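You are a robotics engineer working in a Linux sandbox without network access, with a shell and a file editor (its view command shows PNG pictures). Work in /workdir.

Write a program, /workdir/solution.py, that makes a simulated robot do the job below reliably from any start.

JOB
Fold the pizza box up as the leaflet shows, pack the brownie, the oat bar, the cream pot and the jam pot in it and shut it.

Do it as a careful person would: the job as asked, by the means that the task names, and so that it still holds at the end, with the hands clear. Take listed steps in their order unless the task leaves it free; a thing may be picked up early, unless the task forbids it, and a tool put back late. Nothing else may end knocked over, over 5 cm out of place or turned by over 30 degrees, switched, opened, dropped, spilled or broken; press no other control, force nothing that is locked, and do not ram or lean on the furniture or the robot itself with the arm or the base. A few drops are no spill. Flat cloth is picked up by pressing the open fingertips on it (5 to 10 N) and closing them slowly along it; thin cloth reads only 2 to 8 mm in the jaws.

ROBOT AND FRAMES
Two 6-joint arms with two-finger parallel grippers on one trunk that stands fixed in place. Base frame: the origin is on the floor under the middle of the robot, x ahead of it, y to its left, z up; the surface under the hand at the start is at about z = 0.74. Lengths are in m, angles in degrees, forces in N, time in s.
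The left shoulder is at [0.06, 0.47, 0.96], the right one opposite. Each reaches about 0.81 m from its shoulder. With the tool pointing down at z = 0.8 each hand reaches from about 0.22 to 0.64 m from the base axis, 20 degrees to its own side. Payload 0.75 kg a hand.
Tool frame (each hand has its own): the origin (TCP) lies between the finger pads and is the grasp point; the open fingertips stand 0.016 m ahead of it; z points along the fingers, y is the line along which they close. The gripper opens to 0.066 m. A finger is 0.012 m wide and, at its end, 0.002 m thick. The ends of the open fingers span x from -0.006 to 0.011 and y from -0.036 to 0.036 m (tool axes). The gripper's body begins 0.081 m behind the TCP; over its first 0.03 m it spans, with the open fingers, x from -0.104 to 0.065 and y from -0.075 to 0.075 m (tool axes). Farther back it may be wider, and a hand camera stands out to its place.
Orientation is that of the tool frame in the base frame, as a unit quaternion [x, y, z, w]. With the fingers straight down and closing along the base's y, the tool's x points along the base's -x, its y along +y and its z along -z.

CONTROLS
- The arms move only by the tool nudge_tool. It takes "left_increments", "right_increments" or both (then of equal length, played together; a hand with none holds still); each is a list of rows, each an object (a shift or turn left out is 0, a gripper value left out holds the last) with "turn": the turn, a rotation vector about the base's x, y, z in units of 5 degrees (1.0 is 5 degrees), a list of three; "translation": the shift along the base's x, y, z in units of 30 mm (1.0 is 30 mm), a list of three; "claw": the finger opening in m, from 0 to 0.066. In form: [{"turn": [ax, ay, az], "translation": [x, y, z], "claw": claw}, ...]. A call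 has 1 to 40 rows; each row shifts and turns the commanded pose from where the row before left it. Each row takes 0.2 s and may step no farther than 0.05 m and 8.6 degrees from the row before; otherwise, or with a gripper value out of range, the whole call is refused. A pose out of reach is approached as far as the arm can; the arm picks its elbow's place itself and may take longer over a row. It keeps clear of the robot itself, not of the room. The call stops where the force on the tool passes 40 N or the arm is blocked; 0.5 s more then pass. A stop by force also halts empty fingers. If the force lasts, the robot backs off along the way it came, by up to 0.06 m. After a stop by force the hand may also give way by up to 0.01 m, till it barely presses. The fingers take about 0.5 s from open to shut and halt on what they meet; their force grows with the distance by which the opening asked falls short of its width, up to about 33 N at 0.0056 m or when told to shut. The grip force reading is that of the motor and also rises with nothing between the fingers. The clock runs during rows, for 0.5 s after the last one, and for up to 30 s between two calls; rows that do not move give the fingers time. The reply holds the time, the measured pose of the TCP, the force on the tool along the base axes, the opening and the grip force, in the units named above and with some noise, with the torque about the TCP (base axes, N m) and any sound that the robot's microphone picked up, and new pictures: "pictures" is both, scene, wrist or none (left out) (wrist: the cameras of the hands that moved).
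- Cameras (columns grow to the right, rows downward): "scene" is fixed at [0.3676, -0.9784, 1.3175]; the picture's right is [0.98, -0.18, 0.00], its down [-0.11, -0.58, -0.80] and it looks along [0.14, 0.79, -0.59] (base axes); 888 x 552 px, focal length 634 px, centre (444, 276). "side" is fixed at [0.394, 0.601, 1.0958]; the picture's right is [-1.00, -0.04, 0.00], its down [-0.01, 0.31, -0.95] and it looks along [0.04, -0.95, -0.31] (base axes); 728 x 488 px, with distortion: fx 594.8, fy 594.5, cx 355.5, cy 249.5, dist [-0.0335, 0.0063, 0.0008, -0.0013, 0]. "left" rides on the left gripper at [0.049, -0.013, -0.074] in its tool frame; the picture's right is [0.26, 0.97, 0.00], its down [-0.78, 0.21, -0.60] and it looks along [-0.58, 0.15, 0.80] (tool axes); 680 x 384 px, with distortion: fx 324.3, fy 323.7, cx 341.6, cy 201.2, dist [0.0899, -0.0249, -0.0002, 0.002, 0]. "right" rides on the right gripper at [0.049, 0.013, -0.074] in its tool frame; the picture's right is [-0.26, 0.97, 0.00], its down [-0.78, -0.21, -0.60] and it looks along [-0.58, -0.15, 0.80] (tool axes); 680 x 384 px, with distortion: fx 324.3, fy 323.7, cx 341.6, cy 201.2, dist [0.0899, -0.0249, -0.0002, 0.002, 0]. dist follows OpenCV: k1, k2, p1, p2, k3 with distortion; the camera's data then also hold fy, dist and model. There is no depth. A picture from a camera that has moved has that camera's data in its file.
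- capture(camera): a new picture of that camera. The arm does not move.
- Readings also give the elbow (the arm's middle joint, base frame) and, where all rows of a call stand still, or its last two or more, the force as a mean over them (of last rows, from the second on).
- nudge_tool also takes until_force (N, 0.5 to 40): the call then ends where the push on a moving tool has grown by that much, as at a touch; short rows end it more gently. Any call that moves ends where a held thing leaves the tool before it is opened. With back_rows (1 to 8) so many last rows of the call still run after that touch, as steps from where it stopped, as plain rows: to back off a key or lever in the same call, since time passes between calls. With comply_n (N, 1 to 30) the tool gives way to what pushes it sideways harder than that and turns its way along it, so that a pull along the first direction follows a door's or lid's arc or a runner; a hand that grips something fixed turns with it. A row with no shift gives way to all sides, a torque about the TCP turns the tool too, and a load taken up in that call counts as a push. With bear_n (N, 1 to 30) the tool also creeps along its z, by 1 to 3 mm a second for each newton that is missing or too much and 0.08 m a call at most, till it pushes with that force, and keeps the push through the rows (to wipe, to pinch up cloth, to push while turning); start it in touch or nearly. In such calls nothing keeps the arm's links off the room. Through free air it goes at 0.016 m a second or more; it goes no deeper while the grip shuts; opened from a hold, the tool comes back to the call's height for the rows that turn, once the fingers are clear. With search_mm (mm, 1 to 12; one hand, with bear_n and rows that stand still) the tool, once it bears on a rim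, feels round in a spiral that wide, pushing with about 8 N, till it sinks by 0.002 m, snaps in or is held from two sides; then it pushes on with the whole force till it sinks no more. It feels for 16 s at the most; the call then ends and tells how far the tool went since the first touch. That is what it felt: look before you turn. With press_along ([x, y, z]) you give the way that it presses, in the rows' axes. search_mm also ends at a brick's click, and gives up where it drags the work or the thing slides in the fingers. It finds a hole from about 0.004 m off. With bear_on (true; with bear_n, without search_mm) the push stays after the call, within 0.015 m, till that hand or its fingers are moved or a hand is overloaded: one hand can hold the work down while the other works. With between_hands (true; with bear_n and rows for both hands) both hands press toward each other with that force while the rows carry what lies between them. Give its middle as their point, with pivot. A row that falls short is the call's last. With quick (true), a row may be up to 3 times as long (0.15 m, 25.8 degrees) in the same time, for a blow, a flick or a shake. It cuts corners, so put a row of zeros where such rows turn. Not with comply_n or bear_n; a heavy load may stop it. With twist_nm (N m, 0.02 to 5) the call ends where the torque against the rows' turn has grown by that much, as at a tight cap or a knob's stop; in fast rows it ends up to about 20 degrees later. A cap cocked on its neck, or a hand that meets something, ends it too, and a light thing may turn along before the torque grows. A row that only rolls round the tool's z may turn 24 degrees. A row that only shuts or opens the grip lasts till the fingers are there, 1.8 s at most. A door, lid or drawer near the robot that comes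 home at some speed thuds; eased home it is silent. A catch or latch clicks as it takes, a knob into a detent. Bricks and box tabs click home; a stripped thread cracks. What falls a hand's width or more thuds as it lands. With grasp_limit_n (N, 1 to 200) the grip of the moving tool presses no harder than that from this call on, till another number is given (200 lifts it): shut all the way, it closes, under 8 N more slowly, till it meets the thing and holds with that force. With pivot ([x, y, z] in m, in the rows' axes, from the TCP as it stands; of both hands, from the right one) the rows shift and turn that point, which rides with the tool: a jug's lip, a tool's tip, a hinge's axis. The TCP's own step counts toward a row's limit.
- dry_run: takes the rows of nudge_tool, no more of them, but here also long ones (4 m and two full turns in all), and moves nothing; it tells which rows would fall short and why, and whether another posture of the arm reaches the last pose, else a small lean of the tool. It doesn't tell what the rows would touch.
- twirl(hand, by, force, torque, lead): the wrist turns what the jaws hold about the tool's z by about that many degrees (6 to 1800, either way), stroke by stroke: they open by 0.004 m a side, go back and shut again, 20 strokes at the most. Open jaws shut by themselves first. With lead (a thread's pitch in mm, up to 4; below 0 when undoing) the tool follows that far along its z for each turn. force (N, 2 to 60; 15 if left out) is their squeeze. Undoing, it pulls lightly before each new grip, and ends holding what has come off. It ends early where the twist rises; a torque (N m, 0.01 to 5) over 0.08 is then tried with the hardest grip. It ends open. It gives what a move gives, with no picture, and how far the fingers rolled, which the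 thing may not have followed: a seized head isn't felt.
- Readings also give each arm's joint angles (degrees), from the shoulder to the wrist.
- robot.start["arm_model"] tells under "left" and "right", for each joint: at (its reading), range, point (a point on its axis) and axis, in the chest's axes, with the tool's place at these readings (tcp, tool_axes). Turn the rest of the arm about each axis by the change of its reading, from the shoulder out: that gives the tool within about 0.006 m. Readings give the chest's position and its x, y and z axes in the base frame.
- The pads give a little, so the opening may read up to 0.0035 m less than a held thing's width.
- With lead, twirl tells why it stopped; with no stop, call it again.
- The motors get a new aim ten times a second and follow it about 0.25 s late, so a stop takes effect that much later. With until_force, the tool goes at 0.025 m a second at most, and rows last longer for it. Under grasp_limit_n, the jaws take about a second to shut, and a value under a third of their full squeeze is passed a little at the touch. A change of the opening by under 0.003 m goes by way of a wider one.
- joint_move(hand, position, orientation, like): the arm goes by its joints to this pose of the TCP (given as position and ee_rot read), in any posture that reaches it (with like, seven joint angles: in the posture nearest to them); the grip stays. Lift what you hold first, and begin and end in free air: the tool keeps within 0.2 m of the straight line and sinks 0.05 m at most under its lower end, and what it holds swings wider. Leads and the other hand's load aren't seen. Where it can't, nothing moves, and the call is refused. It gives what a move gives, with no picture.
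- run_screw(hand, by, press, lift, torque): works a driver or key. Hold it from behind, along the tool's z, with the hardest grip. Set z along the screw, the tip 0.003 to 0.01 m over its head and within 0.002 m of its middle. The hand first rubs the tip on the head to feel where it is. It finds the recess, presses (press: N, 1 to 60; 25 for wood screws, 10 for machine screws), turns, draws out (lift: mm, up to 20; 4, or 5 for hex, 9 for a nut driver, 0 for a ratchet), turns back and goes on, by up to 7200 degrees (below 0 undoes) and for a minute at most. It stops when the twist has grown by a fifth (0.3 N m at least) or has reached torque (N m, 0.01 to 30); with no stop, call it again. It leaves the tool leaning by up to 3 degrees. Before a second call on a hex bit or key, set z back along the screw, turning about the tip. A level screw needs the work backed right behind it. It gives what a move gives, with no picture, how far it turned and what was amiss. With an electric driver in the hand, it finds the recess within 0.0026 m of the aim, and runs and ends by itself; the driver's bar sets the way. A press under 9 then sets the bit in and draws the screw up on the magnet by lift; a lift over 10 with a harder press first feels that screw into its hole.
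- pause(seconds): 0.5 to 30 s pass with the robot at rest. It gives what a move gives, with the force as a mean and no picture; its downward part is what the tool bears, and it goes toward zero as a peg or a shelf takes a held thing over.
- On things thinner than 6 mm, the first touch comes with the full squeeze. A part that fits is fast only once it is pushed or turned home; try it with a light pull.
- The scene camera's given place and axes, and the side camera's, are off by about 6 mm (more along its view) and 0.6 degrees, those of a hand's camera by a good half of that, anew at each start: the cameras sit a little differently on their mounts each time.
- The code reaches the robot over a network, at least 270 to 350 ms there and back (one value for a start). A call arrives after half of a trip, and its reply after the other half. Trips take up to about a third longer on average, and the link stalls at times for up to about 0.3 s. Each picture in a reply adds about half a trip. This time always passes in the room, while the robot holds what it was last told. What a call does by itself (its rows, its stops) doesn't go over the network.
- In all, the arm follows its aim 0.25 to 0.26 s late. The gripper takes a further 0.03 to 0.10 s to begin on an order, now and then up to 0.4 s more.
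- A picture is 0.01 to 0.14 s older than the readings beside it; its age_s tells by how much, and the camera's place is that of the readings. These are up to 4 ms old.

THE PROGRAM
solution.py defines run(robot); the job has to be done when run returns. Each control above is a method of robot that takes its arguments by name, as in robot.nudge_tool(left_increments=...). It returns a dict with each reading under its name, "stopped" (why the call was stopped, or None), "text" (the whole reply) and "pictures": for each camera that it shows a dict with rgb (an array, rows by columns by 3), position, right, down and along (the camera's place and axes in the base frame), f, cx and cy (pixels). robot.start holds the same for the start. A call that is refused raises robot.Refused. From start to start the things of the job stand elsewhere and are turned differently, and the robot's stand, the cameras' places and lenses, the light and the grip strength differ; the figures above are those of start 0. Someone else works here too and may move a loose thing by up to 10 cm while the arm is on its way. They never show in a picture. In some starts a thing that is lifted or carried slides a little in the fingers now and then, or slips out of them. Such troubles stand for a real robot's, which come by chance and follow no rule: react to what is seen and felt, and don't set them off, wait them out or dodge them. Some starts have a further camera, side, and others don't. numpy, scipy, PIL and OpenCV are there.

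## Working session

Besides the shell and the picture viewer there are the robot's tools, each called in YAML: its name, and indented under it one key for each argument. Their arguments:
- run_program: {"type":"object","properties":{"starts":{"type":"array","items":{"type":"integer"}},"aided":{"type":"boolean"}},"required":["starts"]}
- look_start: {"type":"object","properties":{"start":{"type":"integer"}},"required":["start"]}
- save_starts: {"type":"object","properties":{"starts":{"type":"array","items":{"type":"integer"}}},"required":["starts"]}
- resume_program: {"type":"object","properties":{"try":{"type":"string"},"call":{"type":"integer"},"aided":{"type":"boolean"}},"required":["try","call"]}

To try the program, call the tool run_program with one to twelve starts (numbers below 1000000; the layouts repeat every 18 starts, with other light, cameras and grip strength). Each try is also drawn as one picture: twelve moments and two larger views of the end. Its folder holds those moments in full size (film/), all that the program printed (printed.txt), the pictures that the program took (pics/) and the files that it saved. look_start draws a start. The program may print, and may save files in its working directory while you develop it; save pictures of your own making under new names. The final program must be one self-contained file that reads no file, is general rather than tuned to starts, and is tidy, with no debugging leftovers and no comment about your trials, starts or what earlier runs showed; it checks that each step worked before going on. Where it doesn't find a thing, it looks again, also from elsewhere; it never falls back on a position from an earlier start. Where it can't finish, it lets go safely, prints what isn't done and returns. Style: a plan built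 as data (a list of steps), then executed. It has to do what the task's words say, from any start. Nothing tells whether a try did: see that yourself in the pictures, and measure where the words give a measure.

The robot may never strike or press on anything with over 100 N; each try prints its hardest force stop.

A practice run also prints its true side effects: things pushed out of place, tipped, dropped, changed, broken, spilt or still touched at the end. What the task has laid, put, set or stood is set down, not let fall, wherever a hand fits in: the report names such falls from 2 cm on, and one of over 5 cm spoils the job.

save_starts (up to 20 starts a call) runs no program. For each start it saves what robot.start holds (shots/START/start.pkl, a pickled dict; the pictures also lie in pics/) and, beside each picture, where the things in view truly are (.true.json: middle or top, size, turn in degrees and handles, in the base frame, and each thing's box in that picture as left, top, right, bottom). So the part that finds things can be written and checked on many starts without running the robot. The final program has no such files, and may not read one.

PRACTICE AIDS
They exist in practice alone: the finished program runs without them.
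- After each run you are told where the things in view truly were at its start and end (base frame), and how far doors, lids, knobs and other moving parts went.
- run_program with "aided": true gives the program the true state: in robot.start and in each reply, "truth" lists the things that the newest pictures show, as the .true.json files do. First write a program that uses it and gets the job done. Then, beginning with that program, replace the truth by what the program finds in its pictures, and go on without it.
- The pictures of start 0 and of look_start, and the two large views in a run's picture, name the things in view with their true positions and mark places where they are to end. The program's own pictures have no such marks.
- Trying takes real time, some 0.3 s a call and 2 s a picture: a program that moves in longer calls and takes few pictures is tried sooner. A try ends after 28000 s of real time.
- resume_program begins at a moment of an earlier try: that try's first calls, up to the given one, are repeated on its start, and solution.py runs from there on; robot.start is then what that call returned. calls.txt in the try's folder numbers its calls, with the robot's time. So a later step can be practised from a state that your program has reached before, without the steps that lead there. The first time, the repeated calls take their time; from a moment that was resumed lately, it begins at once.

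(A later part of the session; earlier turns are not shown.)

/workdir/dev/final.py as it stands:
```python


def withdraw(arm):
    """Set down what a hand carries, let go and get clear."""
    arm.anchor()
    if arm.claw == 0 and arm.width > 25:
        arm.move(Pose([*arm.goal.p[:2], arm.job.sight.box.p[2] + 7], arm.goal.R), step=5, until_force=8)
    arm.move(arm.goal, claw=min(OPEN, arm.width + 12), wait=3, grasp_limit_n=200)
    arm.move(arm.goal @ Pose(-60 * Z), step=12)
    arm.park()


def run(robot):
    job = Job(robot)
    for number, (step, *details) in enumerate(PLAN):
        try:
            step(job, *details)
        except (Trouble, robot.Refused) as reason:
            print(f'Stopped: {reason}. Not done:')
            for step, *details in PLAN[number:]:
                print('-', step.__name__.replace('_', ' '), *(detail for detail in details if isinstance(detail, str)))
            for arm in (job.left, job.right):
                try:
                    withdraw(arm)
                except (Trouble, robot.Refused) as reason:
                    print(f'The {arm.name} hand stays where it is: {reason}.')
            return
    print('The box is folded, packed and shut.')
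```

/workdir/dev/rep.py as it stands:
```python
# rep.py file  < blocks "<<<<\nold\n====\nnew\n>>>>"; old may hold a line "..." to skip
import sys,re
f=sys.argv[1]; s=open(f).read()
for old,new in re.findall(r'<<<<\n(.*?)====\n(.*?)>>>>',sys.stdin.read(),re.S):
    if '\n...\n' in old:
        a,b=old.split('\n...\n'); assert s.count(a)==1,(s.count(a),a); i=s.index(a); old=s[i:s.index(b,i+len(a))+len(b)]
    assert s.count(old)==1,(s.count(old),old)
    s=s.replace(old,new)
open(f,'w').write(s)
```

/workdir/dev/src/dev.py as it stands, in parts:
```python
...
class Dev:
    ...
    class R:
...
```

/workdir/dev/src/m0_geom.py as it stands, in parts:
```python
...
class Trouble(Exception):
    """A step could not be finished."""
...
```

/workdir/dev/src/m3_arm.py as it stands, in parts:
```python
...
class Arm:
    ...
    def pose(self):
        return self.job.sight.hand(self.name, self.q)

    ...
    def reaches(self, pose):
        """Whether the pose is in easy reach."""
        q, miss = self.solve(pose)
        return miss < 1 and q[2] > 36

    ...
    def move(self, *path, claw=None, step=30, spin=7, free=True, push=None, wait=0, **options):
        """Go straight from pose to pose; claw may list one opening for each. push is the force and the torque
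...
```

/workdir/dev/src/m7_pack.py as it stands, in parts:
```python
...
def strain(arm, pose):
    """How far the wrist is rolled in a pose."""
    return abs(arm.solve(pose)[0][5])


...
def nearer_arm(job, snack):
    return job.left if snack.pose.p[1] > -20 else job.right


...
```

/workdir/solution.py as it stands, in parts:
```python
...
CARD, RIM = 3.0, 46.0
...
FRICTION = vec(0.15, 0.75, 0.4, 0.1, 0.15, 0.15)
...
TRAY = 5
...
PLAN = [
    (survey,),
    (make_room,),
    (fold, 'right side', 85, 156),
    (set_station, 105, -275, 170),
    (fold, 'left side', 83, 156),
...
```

```bash
cd /workdir/dev; python3 rep.py src/m7_pack.py <<'E'
<<<<
    box, arm, normal = job.sight.box, nearer_arm(job, snack), snack.pose.R[:, 2]
====
    box, normal = job.sight.box, snack.pose.R[:, 2]
>>>>
<<<<
    moves = [move for move in moves if all(arm.reaches(pose + rise * Z) for pose in move for rise in (0, 70))]
    if not moves:
        raise Trouble(f'the {snack.name} is out of reach')
    take, leave = min(moves, key=lambda move: sum(strain(arm, pose) for pose in move) + 150 * move[1].R[2, 0])
====
    for arm in (job.right, job.left):
        easy = [move for move in moves if all(arm.reaches(pose + rise * Z) for pose in move for rise in (0, 70))]
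        if easy:
            break
    else:
        raise Trouble(f'the {snack.name} is out of reach')
    take, leave = min(easy, key=lambda move: sum(strain(arm, pose) for pose in move) + 150 * move[1].R[2, 0])
>>>>
E
sed -i 's/except (Trouble, robot.Refused) as reason:/except (Trouble, robot.Refused, np.linalg.LinAlgError) as reason:/' final.py; grep -n "except" final.py; grep -n "self.match" src/*.py; cat src/m1_card.py src/m2_sight.py
```

```text
18:        except (Trouble, robot.Refused, np.linalg.LinAlgError) as reason:
25:                except (Trouble, robot.Refused, np.linalg.LinAlgError) as reason:
src/m2_sight.py:285:        self.match = bright @ near / max(self.shown, 1), near.sum(), bare / max(self.shown, 1)
CARD, RIM = 3.0, 46.0


class Panel:
    """A convex piece of the blank, as it lies flat, with the crease that joins it to its parent."""

    def __init__(self, parent, crease, out, outline):
        self.parent, self.out = parent, vec(*out, 0)
        self.crease, self.axis = vec(*crease, CARD / 2), np.cross(self.out, Z)
        self.outline = np.array(outline, float)
        along = np.roll(self.outline, -1, 0) - self.outline
        normals = unit(along[:, ::-1] * [1, -1])
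        self.normals = normals * np.sign((self.outline[0] - self.outline.mean(0)) @ normals[0])
        self.planes = np.vstack([Z, -Z, np.c_[self.normals, np.zeros(len(normals))]])
        self.limits = np.r_[CARD, 0, (self.normals * self.outline).sum(1)]

    def covers(self, points):
        return (points[:, :2] @ self.normals.T <= self.limits[2:]).all(1)


def strip(y0, half0, y1, half1, x=0):
    return [(x - half0, y0), (x + half0, y0), (x + half1, y1), (x - half1, y1)]


def blank():
    panels = {
        'floor': Panel(None, (0, 0), (0, 1), strip(-91.5, 86.5, 91.5, 86.5)),
        'front wall': Panel('floor', (0, -91.5), (0, -1), strip(-91.5, 88, -134.6, 88)),
        'wall top': Panel('front wall', (0, -134.6), (0, -1), strip(-134.6, 83.5, -141.6, 83.5)),
        'inner wall': Panel('wall top', (0, -141.6), (0, -1), strip(-141.6, 83.5, -182.3, 81.2)),
        'back wall': Panel('floor', (0, 91.5), (0, 1), strip(91.5, 87, 135.2, 87)),
        'lid': Panel('back wall', (0, 135.2), (0, 1), strip(135.2, 82.7, 308, 82.7)),
        'lid flap': Panel('lid', (0, 308.6), (0, 1), strip(308, 77.3, 342, 66))}
    for side, s in (('right', 1), ('left', -1)):
        for name, parent, crease, out, outline in [
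                ('side', 'floor', (86.5, 0), (1, 0), [(86.5, -88), (129.8, -88), (129.8, 88), (86.5, 88)]),
                ('front ear', side + ' side', (0, -88), (0, -1), [(90, -88), (90, -143.8), (118, -143.8), (128, -123), (128, -88)]),
                ('back ear', side + ' side', (0, 88), (0, 1), [(90, 88), (90, 138.2), (118, 138.2), (128, 118), (128, 88)]),
                ('lid wing', 'lid', (81.5, 0), (1, 0), [(82.7, 139.5), (94.5, 144.4), (106.8, 159), (117.3, 178.6), (117.3, 287), (82.7, 301.2)]),
                ('tab', 'inner wall', (0, -182), (0, -1), strip(-182.3, 16.5, -185.2, 15, 48))]:
            panels[f'{side} {name}'] = Panel(parent, np.multiply(crease, [s, 1]), np.multiply(out, [s, 1]), np.multiply(outline, [s, 1]))
    return panels


PANELS = blank()
NAMES = list(PANELS)
SLOTS = [Panel(None, (0, 0), (0, 1), strip(-86.8, 18, -82.4, 18, x)) for x in (-47.8, 47.8)]


def folded(angles):
    """Each panel's pose in the box frame."""
    poses = {'floor': Pose()}
    for name, panel in list(PANELS.items())[1:]:
        poses[name] = poses[panel.parent] @ swing(panel.crease, panel.axis, angles[name])
    return poses


def hangs_on(name, ancestor):
    return name is not None and (name == ancestor or hangs_on(PANELS[name].parent, ancestor))


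def rim_points(panel, spacing):
    points, normals = [], []
    for a, b, normal in zip(panel.outline, np.roll(panel.outline, -1, 0), panel.normals):
        length = np.linalg.norm(b - a)
        if length > 8:
            for share in np.linspace(2.5 / length, 1 - 2.5 / length, max(2, round(length / spacing))):
                points.append([*(a + share * (b - a)), CARD])
                normals.append([*normal, 0])
    return np.reshape(points, (-1, 3)), np.reshape(normals, (-1, 3))


def joined(points, normals):
    """Whether the blank goes on beyond these points of a panel's rim."""
    return np.any([panel.covers(points + 0.5 * normals) for panel in PANELS.values()], 0)


def card_edges():
    """Points on the cut edges of both faces and on the creases' outside, in the flat blank: panel, place and direction."""
    parts = []
    for name, panel in [*PANELS.items(), *(('floor', slot) for slot in SLOTS)]:
        points, normals = rim_points(panel, 5)
        slot = panel in SLOTS
        for face, keep in ((points, slot | ~joined(points, normals)), (points - CARD * Z, np.full(len(points), not slot))):
            parts.append((np.full(keep.sum(), NAMES.index(name)), face[keep], np.cross(Z, normals[keep])))
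    return [np.concatenate(column) for column in zip(*parts)]


EDGE_PANEL, EDGE_POINT, EDGE_ALONG = card_edges()
WHITE = {name: np.r_[True, True, joined((panel.outline + np.roll(panel.outline, -1, 0)) / 2, panel.normals)] for name, panel in PANELS.items()}
OWNERS = np.array([[hangs_on(name, ancestor) for ancestor in NAMES] for name in NAMES])


def cast(poses, origin, rays):
    """For rays in the box frame: how bright a face they first meet (1 white, less in shade, 0 none), and how far away."""
    depth, white = np.full(len(rays), np.inf), np.zeros(len(rays))
    for name, panel in PANELS.items():
        start, ways = poses[name].inv()(origin), rays @ poses[name].R
        rate = ways @ panel.planes.T + 1e-12
        reach = (panel.limits - panel.planes @ start) / rate
        entries = np.where(rate < 0, reach, -np.inf)
        enter = entries.max(1)
        hit = (enter > 0) & (enter < np.where(rate > 0, reach, np.inf).min(1)) & (enter < depth)
        faces = WHITE[name] * np.where(panel.planes @ poses[name].R[2] > 0.5, 1, 0.3)
        face = np.r_[1, faces[1:]][entries[hit].argmax(1)]
        if name == 'floor':
            face *= ~np.any([slot.covers(start + enter[hit, None] * ways[hit]) for slot in SLOTS], 0)
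        depth[hit], white[hit] = enter[hit], face
    return white, depth
class Picture:
    """A camera's picture, with the lens and the place that the robot reports for it."""

    def __init__(self, camera, data, joints=None, opening=OPEN):
        self.camera, self.rgb, self.joints, self.opening = camera, np.asarray(data['rgb']), joints, opening
        self.focal = vec(data['f'], data.get('fy', data['f']))
        self.centre = vec(data['cx'], data['cy'])
        self.dist = np.array(data.get('dist', np.zeros(5)), float)
        axes = Rotation.from_matrix(np.array([data['right'], data['down'], data['along']]).T).as_matrix()
        self.reported = Pose(1000 * np.array(data['position']), axes)
        self.size = vec(*self.rgb.shape[1::-1])
        light, red, yellow = cv2.split(against_wood(self.rgb))
        self.wood = ramp(cv2.GaussianBlur(red + yellow, (0, 0), 1), -0.22, -0.08) * ramp(light, -1.1, -0.7)
        self.blue = cv2.GaussianBlur(self.rgb[:, :, 2].astype(np.float32), (0, 0), 0.7)
        self.bright = np.percentile(self.blue, 97)
        self.glow = cv2.dilate(np.max(self.rgb, 2), np.ones((7, 7)))
        self.clear = np.ones(self.blue.shape, np.uint8)
        self.gaps = None

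    def project(self, points):
        """Pixels of points given in the camera's axes."""
        xy = np.clip(points[..., :2] / np.maximum(points[..., 2:], 1), -1.5, 1.5)
        k1, k2, p1, p2, k3 = self.dist
        r = (xy * xy).sum(-1, keepdims=True)
        skew = 2 * xy * (xy @ [p2, p1])[..., None] + r * [p2, p1]
        return (xy * (1 + r * (k1 + r * (k2 + r * k3))) + skew) * self.focal + self.centre

    def rays(self, pixels):
        xy = (pixels - self.centre) / self.focal
        for _ in range(5):
            rays = np.concatenate([xy, np.ones_like(xy[..., :1])], -1)
            xy = xy + (pixels - self.project(rays * 10)) / self.focal
        return unit(np.concatenate([xy, np.ones_like(xy[..., :1])], -1))

    def at(self, pixels):
        """The rows and columns of these pixels."""
        u, v = np.moveaxis(np.clip(pixels + 0.5, 0, self.size - 1).astype(int), -1, 0)
        return v, u

    def shows(self, pixels):
        return ((pixels > 5) & (pixels < self.size - 6)).all(-1) & (self.clear[self.at(pixels)] > 0)

    def lit(self, pixels):
        """Whether there is anything bright near these pixels."""
        return self.glow[self.at(pixels)] > 0.3 * self.bright

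    def gap(self, pixels, normals, most):
        """How far each pixel is from a white-to-dark edge that faces the way of its normal, as a share of most;
        more where its white side lies on bare wood."""
        if self.gaps is None:
            level = np.log(self.blue * (1 - 0.3 * self.wood) + 0.08 * self.bright)
            gx, gy = (cv2.Sobel(level, cv2.CV_32F, *d) / 8 for d in ((1, 0), (0, 1)))
            ridge = cv2.Canny((gx * 2000).astype(np.int16), (gy * 2000).astype(np.int16), 130, 200, L2gradient=True) > 0
            ridge &= (cv2.dilate(self.blue, np.ones((5, 5))) > 0.42 * self.bright) & (self.clear > 0)
            facing = np.degrees(np.arctan2(-gy, -gx))
            self.gaps = np.array([cv2.distanceTransform(np.uint8(~(ridge & (np.abs(wrap(facing - 22.5 * k)) < 28))), cv2.DIST_L2, 3) for k in range(16)])
        k = np.round(np.degrees(np.arctan2(normals[..., 1], normals[..., 0])) / 22.5).astype(int) % 16
        bare = 0.7 * self.wood[self.at(pixels - 0.7 * most * normals)]
        return np.where(self.shows(pixels), np.minimum(self.gaps[(k, *self.at(pixels))] / most, 1) + bare, 0.7)

    def edges(self, pixels, normals, reach, level=None):
        """The offset along each normal to a white-to-dark edge; whether there is one; whether the spot is lit."""
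        steps = np.arange(-reach - 2, reach + 2.1, 0.5)
        line = pixels[:, None] + steps[None, :, None] * normals[:, None]
        value = map_coordinates(self.blue if level is None else level, [line[..., 1], line[..., 0]], order=1, mode='nearest')
        before, after = value[:, :-8], value[:, 8:]
        slope = value[:, 3:-5] - value[:, 5:-3]
        good = (np.minimum(after, value[:, 6:-2]) < 0.72 * before) & (before > 0.35 * self.bright)
        k = (slope * good * (1 - 0.3 * np.abs(steps[4:-4]) / reach)).argmax(1)
        rows = np.arange(len(k))
        found = good[rows, k] & (k > 0) & (k < slope.shape[1] - 1)
        k = np.clip(k, 1, slope.shape[1] - 2)
        a, b, c = (slope[rows, k + i] for i in (-1, 0, 1))
        offset = steps[k + 4] + 0.5 * np.clip(0.5 * (a - c) / np.minimum(a - 2 * b + c, -1e-6), -1, 1)
        return offset, found, value.max(1) > 0.35 * self.bright


def against_wood(rgb):
    """How much lighter, redder and yellower than the table each pixel is, in logarithms."""
    red, green, blue = np.moveaxis(np.log(cv2.GaussianBlur(np.float32(rgb), (0, 0), 0.6) + 4), -1, 0)
    shades = np.dstack([red, red - green, green - blue])
    wood = (np.abs(shades - [4.9, 0.3, 0.39]) < [0.7, 0.12, 0.13]).all(-1)
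    return shades - np.float32(np.median(shades[wood], 0) if wood.sum() > 500 else [4.9, 0.3, 0.39])


def sample(weights, count):
    """So many entries, evenly spread by their weights."""
    return np.searchsorted(np.cumsum(weights), (np.arange(count) + 0.5) / count * weights.sum())


def finger_edges():
    """Points on the outline of the open fingertips as a hand's camera sees them, in the fingertips' frame."""
    points, dark, along = [], [], []
    for s in (1, -1):
        high, low = vec(4.8, 32.7 * s, 0), vec(-4.8, 32.7 * s, 0)
        for a, b, inward in [(high, low, -Z), (low, low + vec(-4, s, -12), X), (high + vec(0.3, 1.2 * s, 0), high + vec(2.4, 7.5 * s, -12), -X)]:
            for share in np.linspace(0.2, 0.8, 6):
                points.append(a + share * (b - a))
                along.append(unit(b - a))
                dark.append(inward)
    return np.array(points), np.array(along), np.array(dark)


FINGER_POINT, FINGER_ALONG, FINGER_DARK = finger_edges()
FINGER_HULL = np.array([(6.8, 31, 2), (-6.5, 31, 2), (6.8, 36, 2), (18, 35, -62), (-28, 35, -62), (14, 74, -62), (-28, 74, -62)])


class Sight:
    """What the pictures tell, as one Kalman filter: the box's place and fold angles, and the errors of the
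    arms' readings and of the cameras' mounts. Each picture's card edges are matched with a model of the blank."""

    def __init__(self, chains):
        self.chains, self.index, spread = chains, {}, []
        parts = [('box', [150, 150, 2, 30]), ('folds', [0.01] * len(NAMES)), ('scene', [8] * 3 + [0.7] * 3), ('shake', [0.3] * 3 + [0.08] * 3)]
        for hand in chains:
            parts += [(hand, [3, 3, 5, 0.3, 0.3, 0.3]), (hand + ' foot', [4, 4, 4]),
                      (hand + ' joints', [0.8, 1, 1, 2, 2, 3.5]), (hand + ' sag', [0.001, 0.05, 0.05, 0.3, 0.3, 0.001])]
        for name, sigmas in parts:
            self.index[name] = np.arange(len(spread), len(spread) + len(sigmas))
            spread += sigmas
        self.x, self.P = np.zeros(len(spread)), np.diag(np.square(spread))
        self.x[self.index['box']] = 430, -220, 740, 180
        for hand in chains:
            self.x[self.index[hand + ' sag']] = 0, 0.08, 0, -0.25, -0.35, 0

    def __getitem__(self, name):
        return self.x[self.index[name]]

    def fold_index(self, name):
        return self.index['folds'][NAMES.index(name)]

    @property
    def box(self):
        return Pose(self['box'][:3], turn(Z, self['box'][3]))

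    @property
    def angles(self):
        return dict(zip(NAMES, self['folds']))

    def bend(self, hand, q):
        """How far the true joint angles lie from their readings."""
        return self[hand + ' joints'] + self[hand + ' sag'] * self.chains[hand].weight(q)

    def hand(self, hand, q):
        """Where the fingertips truly are at these joint readings."""
        return self.chains[hand].forward(q + self.bend(hand, q))[0] + self[hand + ' foot']

    def doubt(self, shift=0.0, spin=0.0, folds=None):
        """Allow for the box having moved, and for creases having changed by about so much: {panel: (angle, spread)}."""
        i = self.index['box']
        self.P[i, i] += np.square([shift, shift, 0, spin])
        for name, (angle, spread) in (folds or {}).items():
            i = self.fold_index(name)
            self.P[i, :] = self.P[:, i] = 0
            self.x[i], self.P[i, i] = angle, spread ** 2

    def mount(self, picture):
        """A hand camera's pose in the fingertips' frame."""
        given = self.chains[picture.camera].forward(picture.joints)[0].inv() @ picture.reported
        return given @ Pose(self[picture.camera][:3], turn(self[picture.camera][3:], 1))

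    def eye(self, picture):
        if picture.joints is None:
            pose = picture.reported @ Pose(self['scene'][:3], turn(self['scene'][3:], 1))
        else:
            pose = self.hand(picture.camera, picture.joints) @ self.mount(picture)
        return pose @ Pose(self['shake'][:3], turn(self['shake'][3:], 1))

    def mask_fingers(self, picture):
        if picture.joints is not None:
            for s in (1, -1):
                pixels = picture.project(self.mount(picture).inv()((FINGER_HULL + (picture.opening - OPEN) / 2 * Y) * [1, s, 1]))
                cv2.fillConvexPoly(picture.clear, cv2.convexHull(pixels.astype(np.int32)), 0)

    def outline(self, picture, among=None):
        """The model's white-to-dark edges in a picture: their numbers, places in the box frame, pixels, normals and brightness."""
        poses, eye = folded(self.angles), self.box.inv() @ self.eye(picture)
        n = np.arange(len(EDGE_PANEL)) if among is None else np.flatnonzero(among[EDGE_PANEL])
        R, p = (np.array([getattr(poses[name], part) for name in NAMES])[EDGE_PANEL[n]] for part in 'Rp')
        points = np.einsum('nij,nj->ni', R, EDGE_POINT[n]) + p
        local = eye.inv()(points)
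        pixels = picture.project(local)
        run = picture.project(eye.inv()(points + np.einsum('nij,nj->ni', R, EDGE_ALONG[n]))) - pixels
        keep = picture.shows(pixels) & (local[:, 2] > 20) & (np.linalg.norm(run, axis=1) > 0.25 * picture.focal[0] / local[:, 2])
        n, points, pixels, normals = n[keep], points[keep], pixels[keep], unit(run[keep])[:, ::-1] * [1, -1]
        probes = pixels[:, None] + vec(-1.7, -0.5, 0.5, 1.7)[:, None] * normals[:, None]
        bright, depth = (a.reshape(-1, 4) for a in cast(poses, eye.p, picture.rays(probes.reshape(-1, 2)) @ eye.R.T))
        white = bright > 0
        own = np.abs(depth[:, 1:3].min(1) - np.linalg.norm(points - eye.p, axis=1)) < 5
        keep = own & (white[:, 0] == white[:, 1]) & (white[:, 1] != white[:, 2]) & (white[:, 2] == white[:, 3])
        return n[keep], points[keep], pixels[keep], (normals * np.where(white[:, :1], 1, -1))[keep], bright[keep].max(1)

    def slopes(self, picture, n, points):
        """How the pixels of these model points move with each entry of the state."""
        box, eye, poses = self.box, self.eye(picture), folded(self.angles)
        world, degree = box(points), np.radians(1)
        moves = np.zeros((len(points), len(self.x), 3))
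        i = self.index['box']
        moves[:, i[:3]] = np.eye(3)
        moves[:, i[3]] = degree * np.cross(Z, world - box.p)
        for k, name in enumerate(NAMES[1:], 1):
            hinge = box @ poses[name]
            moves[:, self.fold_index(name)] = degree * OWNERS[EDGE_PANEL[n], k, None] * np.cross(hinge.R @ PANELS[name].axis, world - hinge(PANELS[name].crease))
        if picture.joints is not None:
            hand = picture.camera
            _, axes, joints = self.chains[hand].forward(picture.joints + self.bend(hand, picture.joints))
            moves[:, self.index[hand + ' foot']] = -np.eye(3)
            moves[:, self.index[hand + ' joints']] = -degree * np.cross(axes, world[:, None] - joints)
            moves[:, self.index[hand + ' sag']] = moves[:, self.index[hand + ' joints']] * self.chains[hand].weight(picture.joints)[:, None]
        return self.lens_slopes(picture, eye.inv()(world), moves @ eye.R, (picture.camera, 'shake'))

    def lens_slopes(self, picture, local, moves, mounts):
        for name in mounts:
            moves[:, self.index[name][:3]] = -np.eye(3)
            moves[:, self.index[name][3:]] = -np.radians(1) * np.cross(np.eye(3), local[:, None])
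        lens = np.stack([picture.project(local + 0.5 * d) - picture.project(local - 0.5 * d) for d in np.eye(3)], 1)
        return moves @ lens

    def correct(self, prior, slopes, offsets, weights):
        """One step of the iterated update; returns the covariance that goes with it."""
        info = np.linalg.inv(self.P) + slopes.T @ (weights[:, None] * slopes)
        self.x = prior + np.linalg.solve(info, slopes.T @ (weights * (offsets + slopes @ (self.x - prior))))
        return np.linalg.inv(info)

    def see_fingers(self, picture):
        """Place a hand's camera on its hand by where it shows the open fingertips."""
        prior, level = self.x.copy(), cv2.GaussianBlur(np.float32(picture.rgb.max(2)), (0, 0), 0.7)
        for reach in (20, 12, 6, 3, 2):
            back = self.mount(picture).inv()
            pixels = picture.project(back(FINGER_POINT))
            normals = unit(picture.project(back(FINGER_POINT + FINGER_ALONG)) - pixels)[:, ::-1] * [1, -1]
            normals *= np.sign(((picture.project(back(FINGER_POINT + FINGER_DARK)) - pixels) * normals).sum(1))[:, None]
            offsets, found, _ = picture.edges(pixels, normals, reach, level)
            slopes = self.lens_slopes(picture, back(FINGER_POINT), np.zeros((len(pixels), len(self.x), 3)), (picture.camera,))
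            after = self.correct(prior, np.einsum('ndk,nk->nd', slopes, normals), offsets, 0.3 * found / (1 + (3 * offsets / reach) ** 2))
        if found.mean() < 0.75 or np.median(np.abs(offsets)) > 0.8:
            self.x = prior
            return False
        self.P = after
        return True

    def search(self, pictures, prior, among):
        """Move the state to where the model's edges lie best on the pictures', within what is in doubt."""
        root, views = np.linalg.cholesky(self.P), []
        for picture in pictures:
            self.mask_fingers(picture)
            n, points, pixels, normals, bright = self.outline(picture, among)
            if len(n) >= 12:
                some = sample(bright, min(len(n), 160))
                views.append((picture, pixels[some], normals[some], np.einsum('ndk,de->nke', self.slopes(picture, n[some], points[some]), root)))
        if not views:
            return
        slopes = np.concatenate([view[3] for view in views])
        _, strength, modes = np.linalg.svd(slopes.reshape(-1, len(root)) / np.sqrt(len(slopes)), full_matrices=False)
        modes, strength = modes[strength > 1], strength[strength > 1]
        if not len(modes):
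            return
        here, random = modes @ np.linalg.solve(root, self.x - prior), np.random.default_rng(len(slopes))
        best = np.zeros((1, len(modes)))
        for spread in np.geomspace(1.3 * strength[0], 1, 7):
            trials = best[random.integers(len(best), size=900)] + random.normal(size=(900, len(modes))) * np.minimum(1, spread / strength)
            trials = np.vstack([best, trials])
            gaps = [picture.gap(pixels + np.einsum('nke,te->tnk', rates @ modes.T, trials), normals, 3 + 0.6 * spread) for picture, pixels, normals, rates in views]
            best = trials[np.argsort(np.hstack(gaps).mean(1) + 0.004 * ((trials + here) ** 2).sum(1))[:20]]
        self.x = self.x + root @ modes.T @ best[0]

    def update(self, picture, among=None, least=0.5, others=()):
        """Take in a picture, with the help of others of the same moment. False, with nothing changed, if the model does not fit it."""
        i = self.index['shake']
        self.P[i, :] = self.P[:, i] = 0
        self.x[i], self.P[i, i] = 0, np.square([0.3] * 3 + [0.08] * 3)
        prior, self.shown = self.x.copy(), 0
        self.search([picture, *others], prior, among)
        for reach in (8, 5, 3, 2.5, 2.5):
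            n, points, pixels, normals, bright = self.outline(picture, among)
            if len(n) < 12:
                self.x = prior
                return False
            offsets, found, lit = picture.edges(pixels, normals, reach)
            slopes = np.einsum('ndk,nk->nd', self.slopes(picture, n, points), normals)
            after = self.correct(prior, slopes, offsets, 0.2 * found / (1 + (3 * offsets / reach) ** 2))
        near = found & (np.abs(offsets) < 1.5)
        self.shown = bright @ lit
        bare = bright @ picture.wood[picture.at(pixels - 3 * normals)]
        self.match = bright @ near / max(self.shown, 1), near.sum(), bare / max(self.shown, 1)
        if bright @ near < max(12, least * self.shown) or bare > 0.12 * self.shown + 3:
            self.x = prior
            return False
        self.P = after
        return True

    def find_box(self, picture, span, spin, among=None):
        """Look for the box, folded as it is, anywhere within span and spin of where it was thought to be."""
        self.mask_fingers(picture)
        _, points, pixels, normals, bright = self.outline(picture, among)
        if len(points) < 12:
            return False
        some = sample(bright, 100)
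        back, origin, places = self.eye(picture).inv(), self['box'], []
        shifts = np.mgrid[-span:span + 1:10, -span:span + 1:10, 0:1].reshape(3, -1).T + origin[:3]
        for change in np.arange(-spin, spin + 1, 3):
            trial = picture.project(back(shifts[:, None] + points[some] @ turn(Z, origin[3] + change).T))
            cost = picture.gap(trial, normals[some] @ turn(Z, change)[:2, :2], 12).mean(1)
            places.append((cost.min(), *shifts[cost.argmin()], origin[3] + change))
        x, P, i = self.x, self.P, self.index['box'][[0, 1, 3]]
        for _, *place in sorted(places)[:4]:
            self.x, self.P = x.copy(), P.copy()
            self.x[self.index['box']] = place
            self.P[i, :] = self.P[:, i] = 0
            self.P[i, i] = np.square([12, 12, 3])
            if self.update(picture, among):
                return True
        self.x, self.P = x, P
        return False

    def scan(self, pictures, name, low, high, among):
        """Try a crease at all angles in a range; keep the one that the pictures bear out best, in doubt the one expected."""
        i, angles = self.fold_index(name), np.arange(low, high + 1, 2.0)
        scores = -0.06 * np.abs(angles - self.x[i])
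        for k, self.x[i] in enumerate(angles):
            for picture in pictures:
                _, _, pixels, normals, _ = self.outline(picture, among)
                weight, most = (0.5, 3) if picture.joints is None else (1, 7)
                scores[k] += weight * picture.lit(pixels) @ (0.6 - picture.gap(pixels, normals, most))
        self.doubt(folds={name: (angles[np.argmax(scores)], 2.5)})

    @staticmethod
    def moved(ranges):
        """For each panel, which of these creases move it."""
        return OWNERS[:, [name in ranges for name in NAMES]]

    def observe(self, pictures, ranges, shift):
        """Take in pictures after the box may have slid by about shift, and creases may have moved within ranges.
        False if the first shows enough of the box's place and does not fit, or if the box has gone much farther."""
        names, moved = [name for name in NAMES if name in ranges], self.moved(ranges)
        self.doubt(shift, shift / 4, {name: (np.clip(self.angles[name], *ranges[name]), 0.01) for name in names})
        before = self.x.copy(), self.P.copy()
        found = [(self.update(picture, ~moved.any(1), 0.38 if names else 0.45, pictures[k + 1:]), self.shown > 60) for k, picture in enumerate(pictures)]
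        gone = np.linalg.norm((self.x - before[0])[self.index['box'][:2]])
        if not any(fits for fits, _ in found) or found[0] == (False, True) or gone > 3 * shift + 4:
            self.x, self.P = before
            return False
        for k, name in enumerate(names):
            self.scan(pictures, name, *ranges[name], moved[:, k] & ~moved[:, k + 1:].any(1))
        return not names or any([self.update(picture, least=0.45) for picture in pictures])
```

```bash
cd /workdir/dev; cat > mkfinal.sh <<'E'
cat src/m*.py final.py | grep -v 'self.match = ' | python3 -c "
import re,sys
s=sys.stdin.read()
s=re.sub(r'\n+(def |class |PLAN = |TRAY = |FRICTION = |CARD, RIM = )', lambda m: '\n\n\n'+m.group(1), s)
s=re.sub(r'\n{4,}', '\n\n\n', s)
sys.stdout.write(s)" > ../solution.py
python3 -m py_compile ../solution.py && wc ../solution.py
E
sh mkfinal.sh; cat src/dev.py; ls ../runs/101_start88 ../runs/101_start88/pics | head -40; head -c 1500 ../runs/101_start88/calls.txt
```

```text
 1890 11886 93211 ../solution.py


import pickle, time, os, traceback
np.set_printoptions(precision=1, suppress=True, linewidth=220)
SH={'right side':'RS','left side':'LS','right front ear':'RFE','left front ear':'LFE','right back ear':'RBE','left back ear':'LBE','front wall':'FW','wall top':'WT','inner wall':'IW','back wall':'BW','right lid wing':'RW','left lid wing':'LW','lid flap':'LF'}
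class Dev:
    log=[]; n=0; states={}; th={}; new={}; job=None; tag=''; loud=False; cut=None; show=(); split=0
Dev.say=print; Dev.last=['','']
def print(*a):
    t=' '.join(map(str,a)); Dev.last.append(t); open('dev.txt','a').write(t+'\n')
def _call(self, control, **kw):
    rep=Dev.call0(self,control,**kw); Dev.n+=1; Dev.job=self
    keep={k:v for k,v in rep.items() if k!='pictures'}
    if rep.get('pictures'): keep['pictures']={c:{**d,'rgb':cv2.imencode('.jpg',np.asarray(d['rgb']),[1,96,cv2.IMWRITE_JPEG_SAMPLING_FACTOR,cv2.IMWRITE_JPEG_SAMPLING_FACTOR_444])[1]} for c,d in rep['pictures'].items()}
    Dev.log.append((Dev.tag,keep,(control,kw,(self.sight.x.copy(),self.sight.P.copy()) if rep.get('pictures') else None),Dev.n))
    Dev.new={t['name']:t for t in rep.get('truth',[])} if rep.get('pictures') else {}; Dev.th.update(Dev.new)
    return rep
Dev.call0=Cell.call; Cell.call=_call
def truth(name): return Dev.th.get('pizza box '+name,{}).get('now',np.nan)
def _send(self,rows,free,**kw):
    loud=Dev.loud==3 or (Dev.loud and not free and (Dev.loud==2 or 'grasp_limit_n' in kw))
    if loud and Dev.split and len(rows)>Dev.split:
        for i in range(0,len(rows),Dev.split):
            rep=_send(self,rows[i:i+Dev.split],free,**kw)
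            if rep['stopped']: break
        return rep
    if loud: kw.setdefault('pictures','wrist')
    goal=self.goal; rep=Dev.send0(self,rows,free,**kw)
    extra=' | '.join(l for l in rep['text'].split('\n') if not l.startswith(('left','right','clock','chest','stopped','stops so','picture','truth')) and l.strip())[:150]
    if 'out of reach' in rep['text']: print('  SHORT',Dev.n,Dev.tag,[v for k,v in rep.items() if 'out of reach' in k])
    if loud or rep["stopped"] or 'sound' in rep['text']:
        if Dev.cut and self.name=='right':
            a,b=Dev.cut.tips(); where=f"in{a} out{b} F={(self.reading('wrist_force')@Dev.cut.frame.R).round()} slid={self.job.sight.box.inv()(np.array(Dev.th['pizza box']['centre'])*1000)@PANELS[Dev.cut.name].out:.0f} q4={self.q[3]:.0f},{self.q[4]:.0f}"
        else:
            B=self.job.sight.box; now=self.pose; where=f"p={B.inv()(now.p)} d={(now.p-goal.p)@B.R} dr={rotvec(now.R@goal.R.T)@B.R} F={(self.reading('wrist_force')@B.R).round()}"
        print(Dev.n,Dev.tag,self.name[0],where,f"w={self.width:.1f} g={self.reading('finger_force'):.0f}",(rep['stopped'] or '')[:80],extra,(' '.join(f'{SH.get(n,n)}={truth(n)}' for n in Dev.show) if Dev.show else tstr()) if rep.get('pictures') else '')
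    return rep
Dev.send0=Arm.send; Arm.send=_send
def _sec(self,job,name):
    Dev.sec0(self,job,name); Dev.cut=self
Dev.sec0=Section.__init__; Section.__init__=_sec
def _look(self,ranges=None,shift=6):
    t=time.process_time(); n=Dev.n; Dev.look0(self,ranges,shift); S=self.sight
    b=Dev.th.get('pizza box'); err=f"box={S['box'][[0,1,3]].round()}"+(f" e={S['box'][:2]-np.array(b['centre'][:2])*1000}" if b else '')
    bad=' '.join(f'{SH.get(k,k)}={S.angles[k]:.0f}/{truth(k):.0f}' for k in NAMES if k in (ranges or {}) or abs(S.angles[k]-truth(k))>4)
    if ranges or Dev.n>n+2 or bad: print('  see',Dev.n,Dev.tag,'RETRY'*(Dev.n>n+2),bad,err,'t=%.0f'%self.reply['clock'])
    mark(self,None)
Dev.look0=Job.look; Job.look=_look
def _spot(sight,picture,snack,near,span):
    score,pose=Dev.spot0(sight,picture,snack,near,span); t=Dev.th.get(snack.name); e=''
    if t and score>.2:
        c=1000*np.array(t['centre']); e=f"e={(pose.p-c)[:2]} eyaw={(rotvec(pose.R)[2]-t['yaw']+snack.symmetry/2)%snack.symmetry-snack.symmetry/2:.0f} z={c[2]:.0f} tilt={t['tilt']} inbox={sight.box.inv()(pose.p)[:2].round()}"
    print('  spot',Dev.n,Dev.tag,picture.camera[0],snack.name,span,'%.2f'%score,pose.p.round(),e); return score,pose
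Dev.spot0=spot; spot=_spot
def _carry(job,arm,snack,take,leave,clear):
    print('  carry',Dev.n,arm.name,snack.name,'tilt %.0f'%np.degrees(np.arccos(-take.R[2,2])),'room %.0f'%room(job,snack,take),'t=%.0f'%job.reply['clock']); Dev.snack=snack; v=Dev.carry0(job,arm,snack,take,leave,clear); Dev.snack=None
    if not v: print('  NOTCARRIED',Dev.n,snack.dropped)
    return v
Dev.carry0=carry; carry=_carry; Dev.snack=None
def _flat(job,snack):
    v=Dev.flat0(job,snack); t=Dev.th.get(snack.name)
    print('  FLAT',v,Dev.n,snack.name,snack.pose and (snack.pose(snack.size[2]/2*Z),round(snack.tilt)),t and (1000*np.array(t['centre']),t['tilt'],t['yaw'])); return v
Dev.flat0=lies_flat; lies_flat=_flat
def _mo(sight,pictures,snack):
    v=Dev.mo0(sight,pictures,snack); print('  make_out %.2f'%v[0],v[1].R[2].round(2).tolist()); return v
Dev.mo0=make_out; make_out=_mo
def _share(job,picture,points):
    v=Dev.share0(job,picture,points); print('  share',Dev.n,Dev.tag,'%.2f'%v,tstr()); return v
Dev.share0=card_share; card_share=_share
def tstr():
    out=' '.join(f"{SH.get(n[10:],n[10:])}={t['now']:.0f}" for n,t in sorted(Dev.th.items()) if 'now' in t and abs(t['now'])>.5)
    if 'pizza box' in Dev.th:
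        b=Dev.th['pizza box']; out+=f" box={np.array(b['centre'])*1000} {b['yaw']} tilt={b['tilt']}"
    return out
def tag(t): Dev.tag=t
def snap(job,cam='scene'): return job.picture(cam)
def mark(job,name=''):
    S=job.sight
    Dev.states[Dev.n]=dict(x=S.x.copy(),P=S.P.copy(),reply={k:v for k,v in job.reply.items() if k!='pictures'},th=dict(Dev.th),
        extra={k:v for k,v in vars(job).items() if k not in('robot','reply','sight','left','right','snacks') and not callable(v)},
        snacks={k:v.pose and (v.pose.p,v.pose.R) for k,v in job.snacks.items()},
        arms={a.name:dict(slack=a.slack,claw=a.claw,q_goal=a.q_goal,load=a.load,goal=(a.goal.p,a.goal.R),aim=(a.aim.p,a.aim.R)) for a in(job.left,job.right)})
    if name is not None: print('MARK',Dev.n,name,'t=%.0f'%job.reply['clock'])
def restore(robot,run,n):
    import glob
    d=[f for f in sorted(glob.glob(f'/workdir/runs/{run}*/states.pkl'))][0]; Dev.states=pickle.load(open(d,'rb')); st=Dev.states[n]; Dev.states={k:v for k,v in Dev.states.items() if k<=n}
    class R:
        start={**st['reply'],**robot.start}
        def __getattr__(s,k): return getattr(robot,k)
    job=Job(R()); job.sight.x,job.sight.P=st['x'],st['P']; Dev.n=n; Dev.th=st['th']; vars(job).update(st['extra']); job.snacks=snacks()
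    for k,v in st.get('snacks',{}).items(): job.snacks[k].pose=v and Pose(*v)
    for a in(job.left,job.right):
        v=dict(st['arms'][a.name]); v['claw_sent']=v['claw']; v['goal']=Pose(*v['goal']); v['aim']=Pose(*v['aim']); vars(a).update(v)
    return job
def steps(job,plan,loud=()):
    for f,*args in plan:
        Dev.loud=3*(f.__name__ in loud)
        tag(' '.join([f.__name__[:5]]+[SH.get(a,a) for a in args[:1] if isinstance(a,str)])); Dev.cut=None; f(job,*args); mark(job,Dev.tag)
def run(robot):
    try: main(robot)
    except Trouble as e: print('TROUBLE',Dev.n,Dev.tag,e)
    except Exception: print('CRASH',Dev.n,Dev.tag,traceback.format_exc()[-900:])
    finally:
        snap(Dev.job)
        print('END',tstr()); os.rename('dev.txt','dev.log') if os.path.exists('dev.txt') else 0; Dev.say(Dev.last[-2][:250],Dev.last[-1][:200],sep='\n')
        Dev.log.append(('start',dict(robot.start),None,-1))
        pickle.dump(Dev.log,open('log.pkl','wb')); pickle.dump(Dev.states,open('states.pkl','wb'))


../runs/101_start88:
calls.txt
dev.log
film
film.png
log.pkl
pics
printed.txt
solution.py
states.pkl

../runs/101_start88/pics:
000_left.json
000_left.png
000_right.json
000_right.png
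000_scene.json
000_scene.png
000_side.json
000_side.png
004_scene.json
004_scene.png
006_right.json
006_right.png
009_right.json
009_right.png
012_right.json
012_right.png
015_right.json
015_right.png
017_scene.json
017_scene.png
018_right.json
018_right.png
041_scene.json
041_scene.png
042_right.json
042_right.png
056_scene.json
056_scene.png
1 2.8 s nudge_tool
2 6.2 s nudge_tool
3 6.6 s capture
4 10.7 s nudge_tool
5 11.0 s capture
6 15.8 s nudge_tool
7 16.1 s capture
8 24.7 s nudge_tool
9 25.0 s capture
10 30.4 s nudge_tool
11 30.7 s capture
12 34.9 s nudge_tool
13 35.2 s capture
14 35.8 s capture
15 39.2 s nudge_tool
16 40.4 s nudge_tool
17 41.7 s nudge_tool
18 43.1 s nudge_tool
19 44.4 s nudge_tool
20 45.9 s nudge_tool
21 47.9 s nudge_tool
22 49.0 s nudge_tool
23 50.4 s nudge_tool
24 51.8 s nudge_tool
25 53.5 s nudge_tool
26 54.9 s nudge_tool
27 57.3 s nudge_tool
28 59.6 s nudge_tool
29 62.4 s pause
30 64.3 s nudge_tool
31 67.2 s nudge_tool
32 67.5 s capture
33 68.1 s capture
34 72.0 s nudge_tool
35 73.5 s nudge_tool
36 74.7 s nudge_tool
37 76.2 s nudge_tool
38 77.8 s nudge_tool
39 80.0 s nudge_tool
40 81.9 s nudge_tool
41 84.8 s nudge_tool
42 87.9 s nudge_tool
43 91.0 s nudge_tool
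44 91.3 s capture
45 91.9 s capture
46 96.3 s nudge_tool
47 97.5 s nudge_tool
48 98.8 s nudge_tool
49 100.7 s nudge_tool
50 102.2 s nudge_tool
51 103.9 s nudge_tool
52 105.1 s nudge_tool
53 108.2 s nudge_tool
54 117.1 s pause
55 120.2 s nudge_tool
56 122.8 s nudge_tool
57 123.2 s capture
58 123.8 s capture
59 127.8 s nudge_tool
60 129.1 s nudge_tool
61 130.3 s nudge_tool
62 131.8 s nudge_tool
63 133.2 s nudge_tool
64 135.4 s nudge_tool
65 136.7 s nudge_tool
66 139.4 s nudge_tool
67 148.2 s pause
68 151.2 s nudge_tool
69 153.9 s nudge_tool
70 154.2 s capture
71 154.8 s capture
72 159.0 s nudge_tool
73 160.3 s nudge_tool
74 162.1 s nud
```

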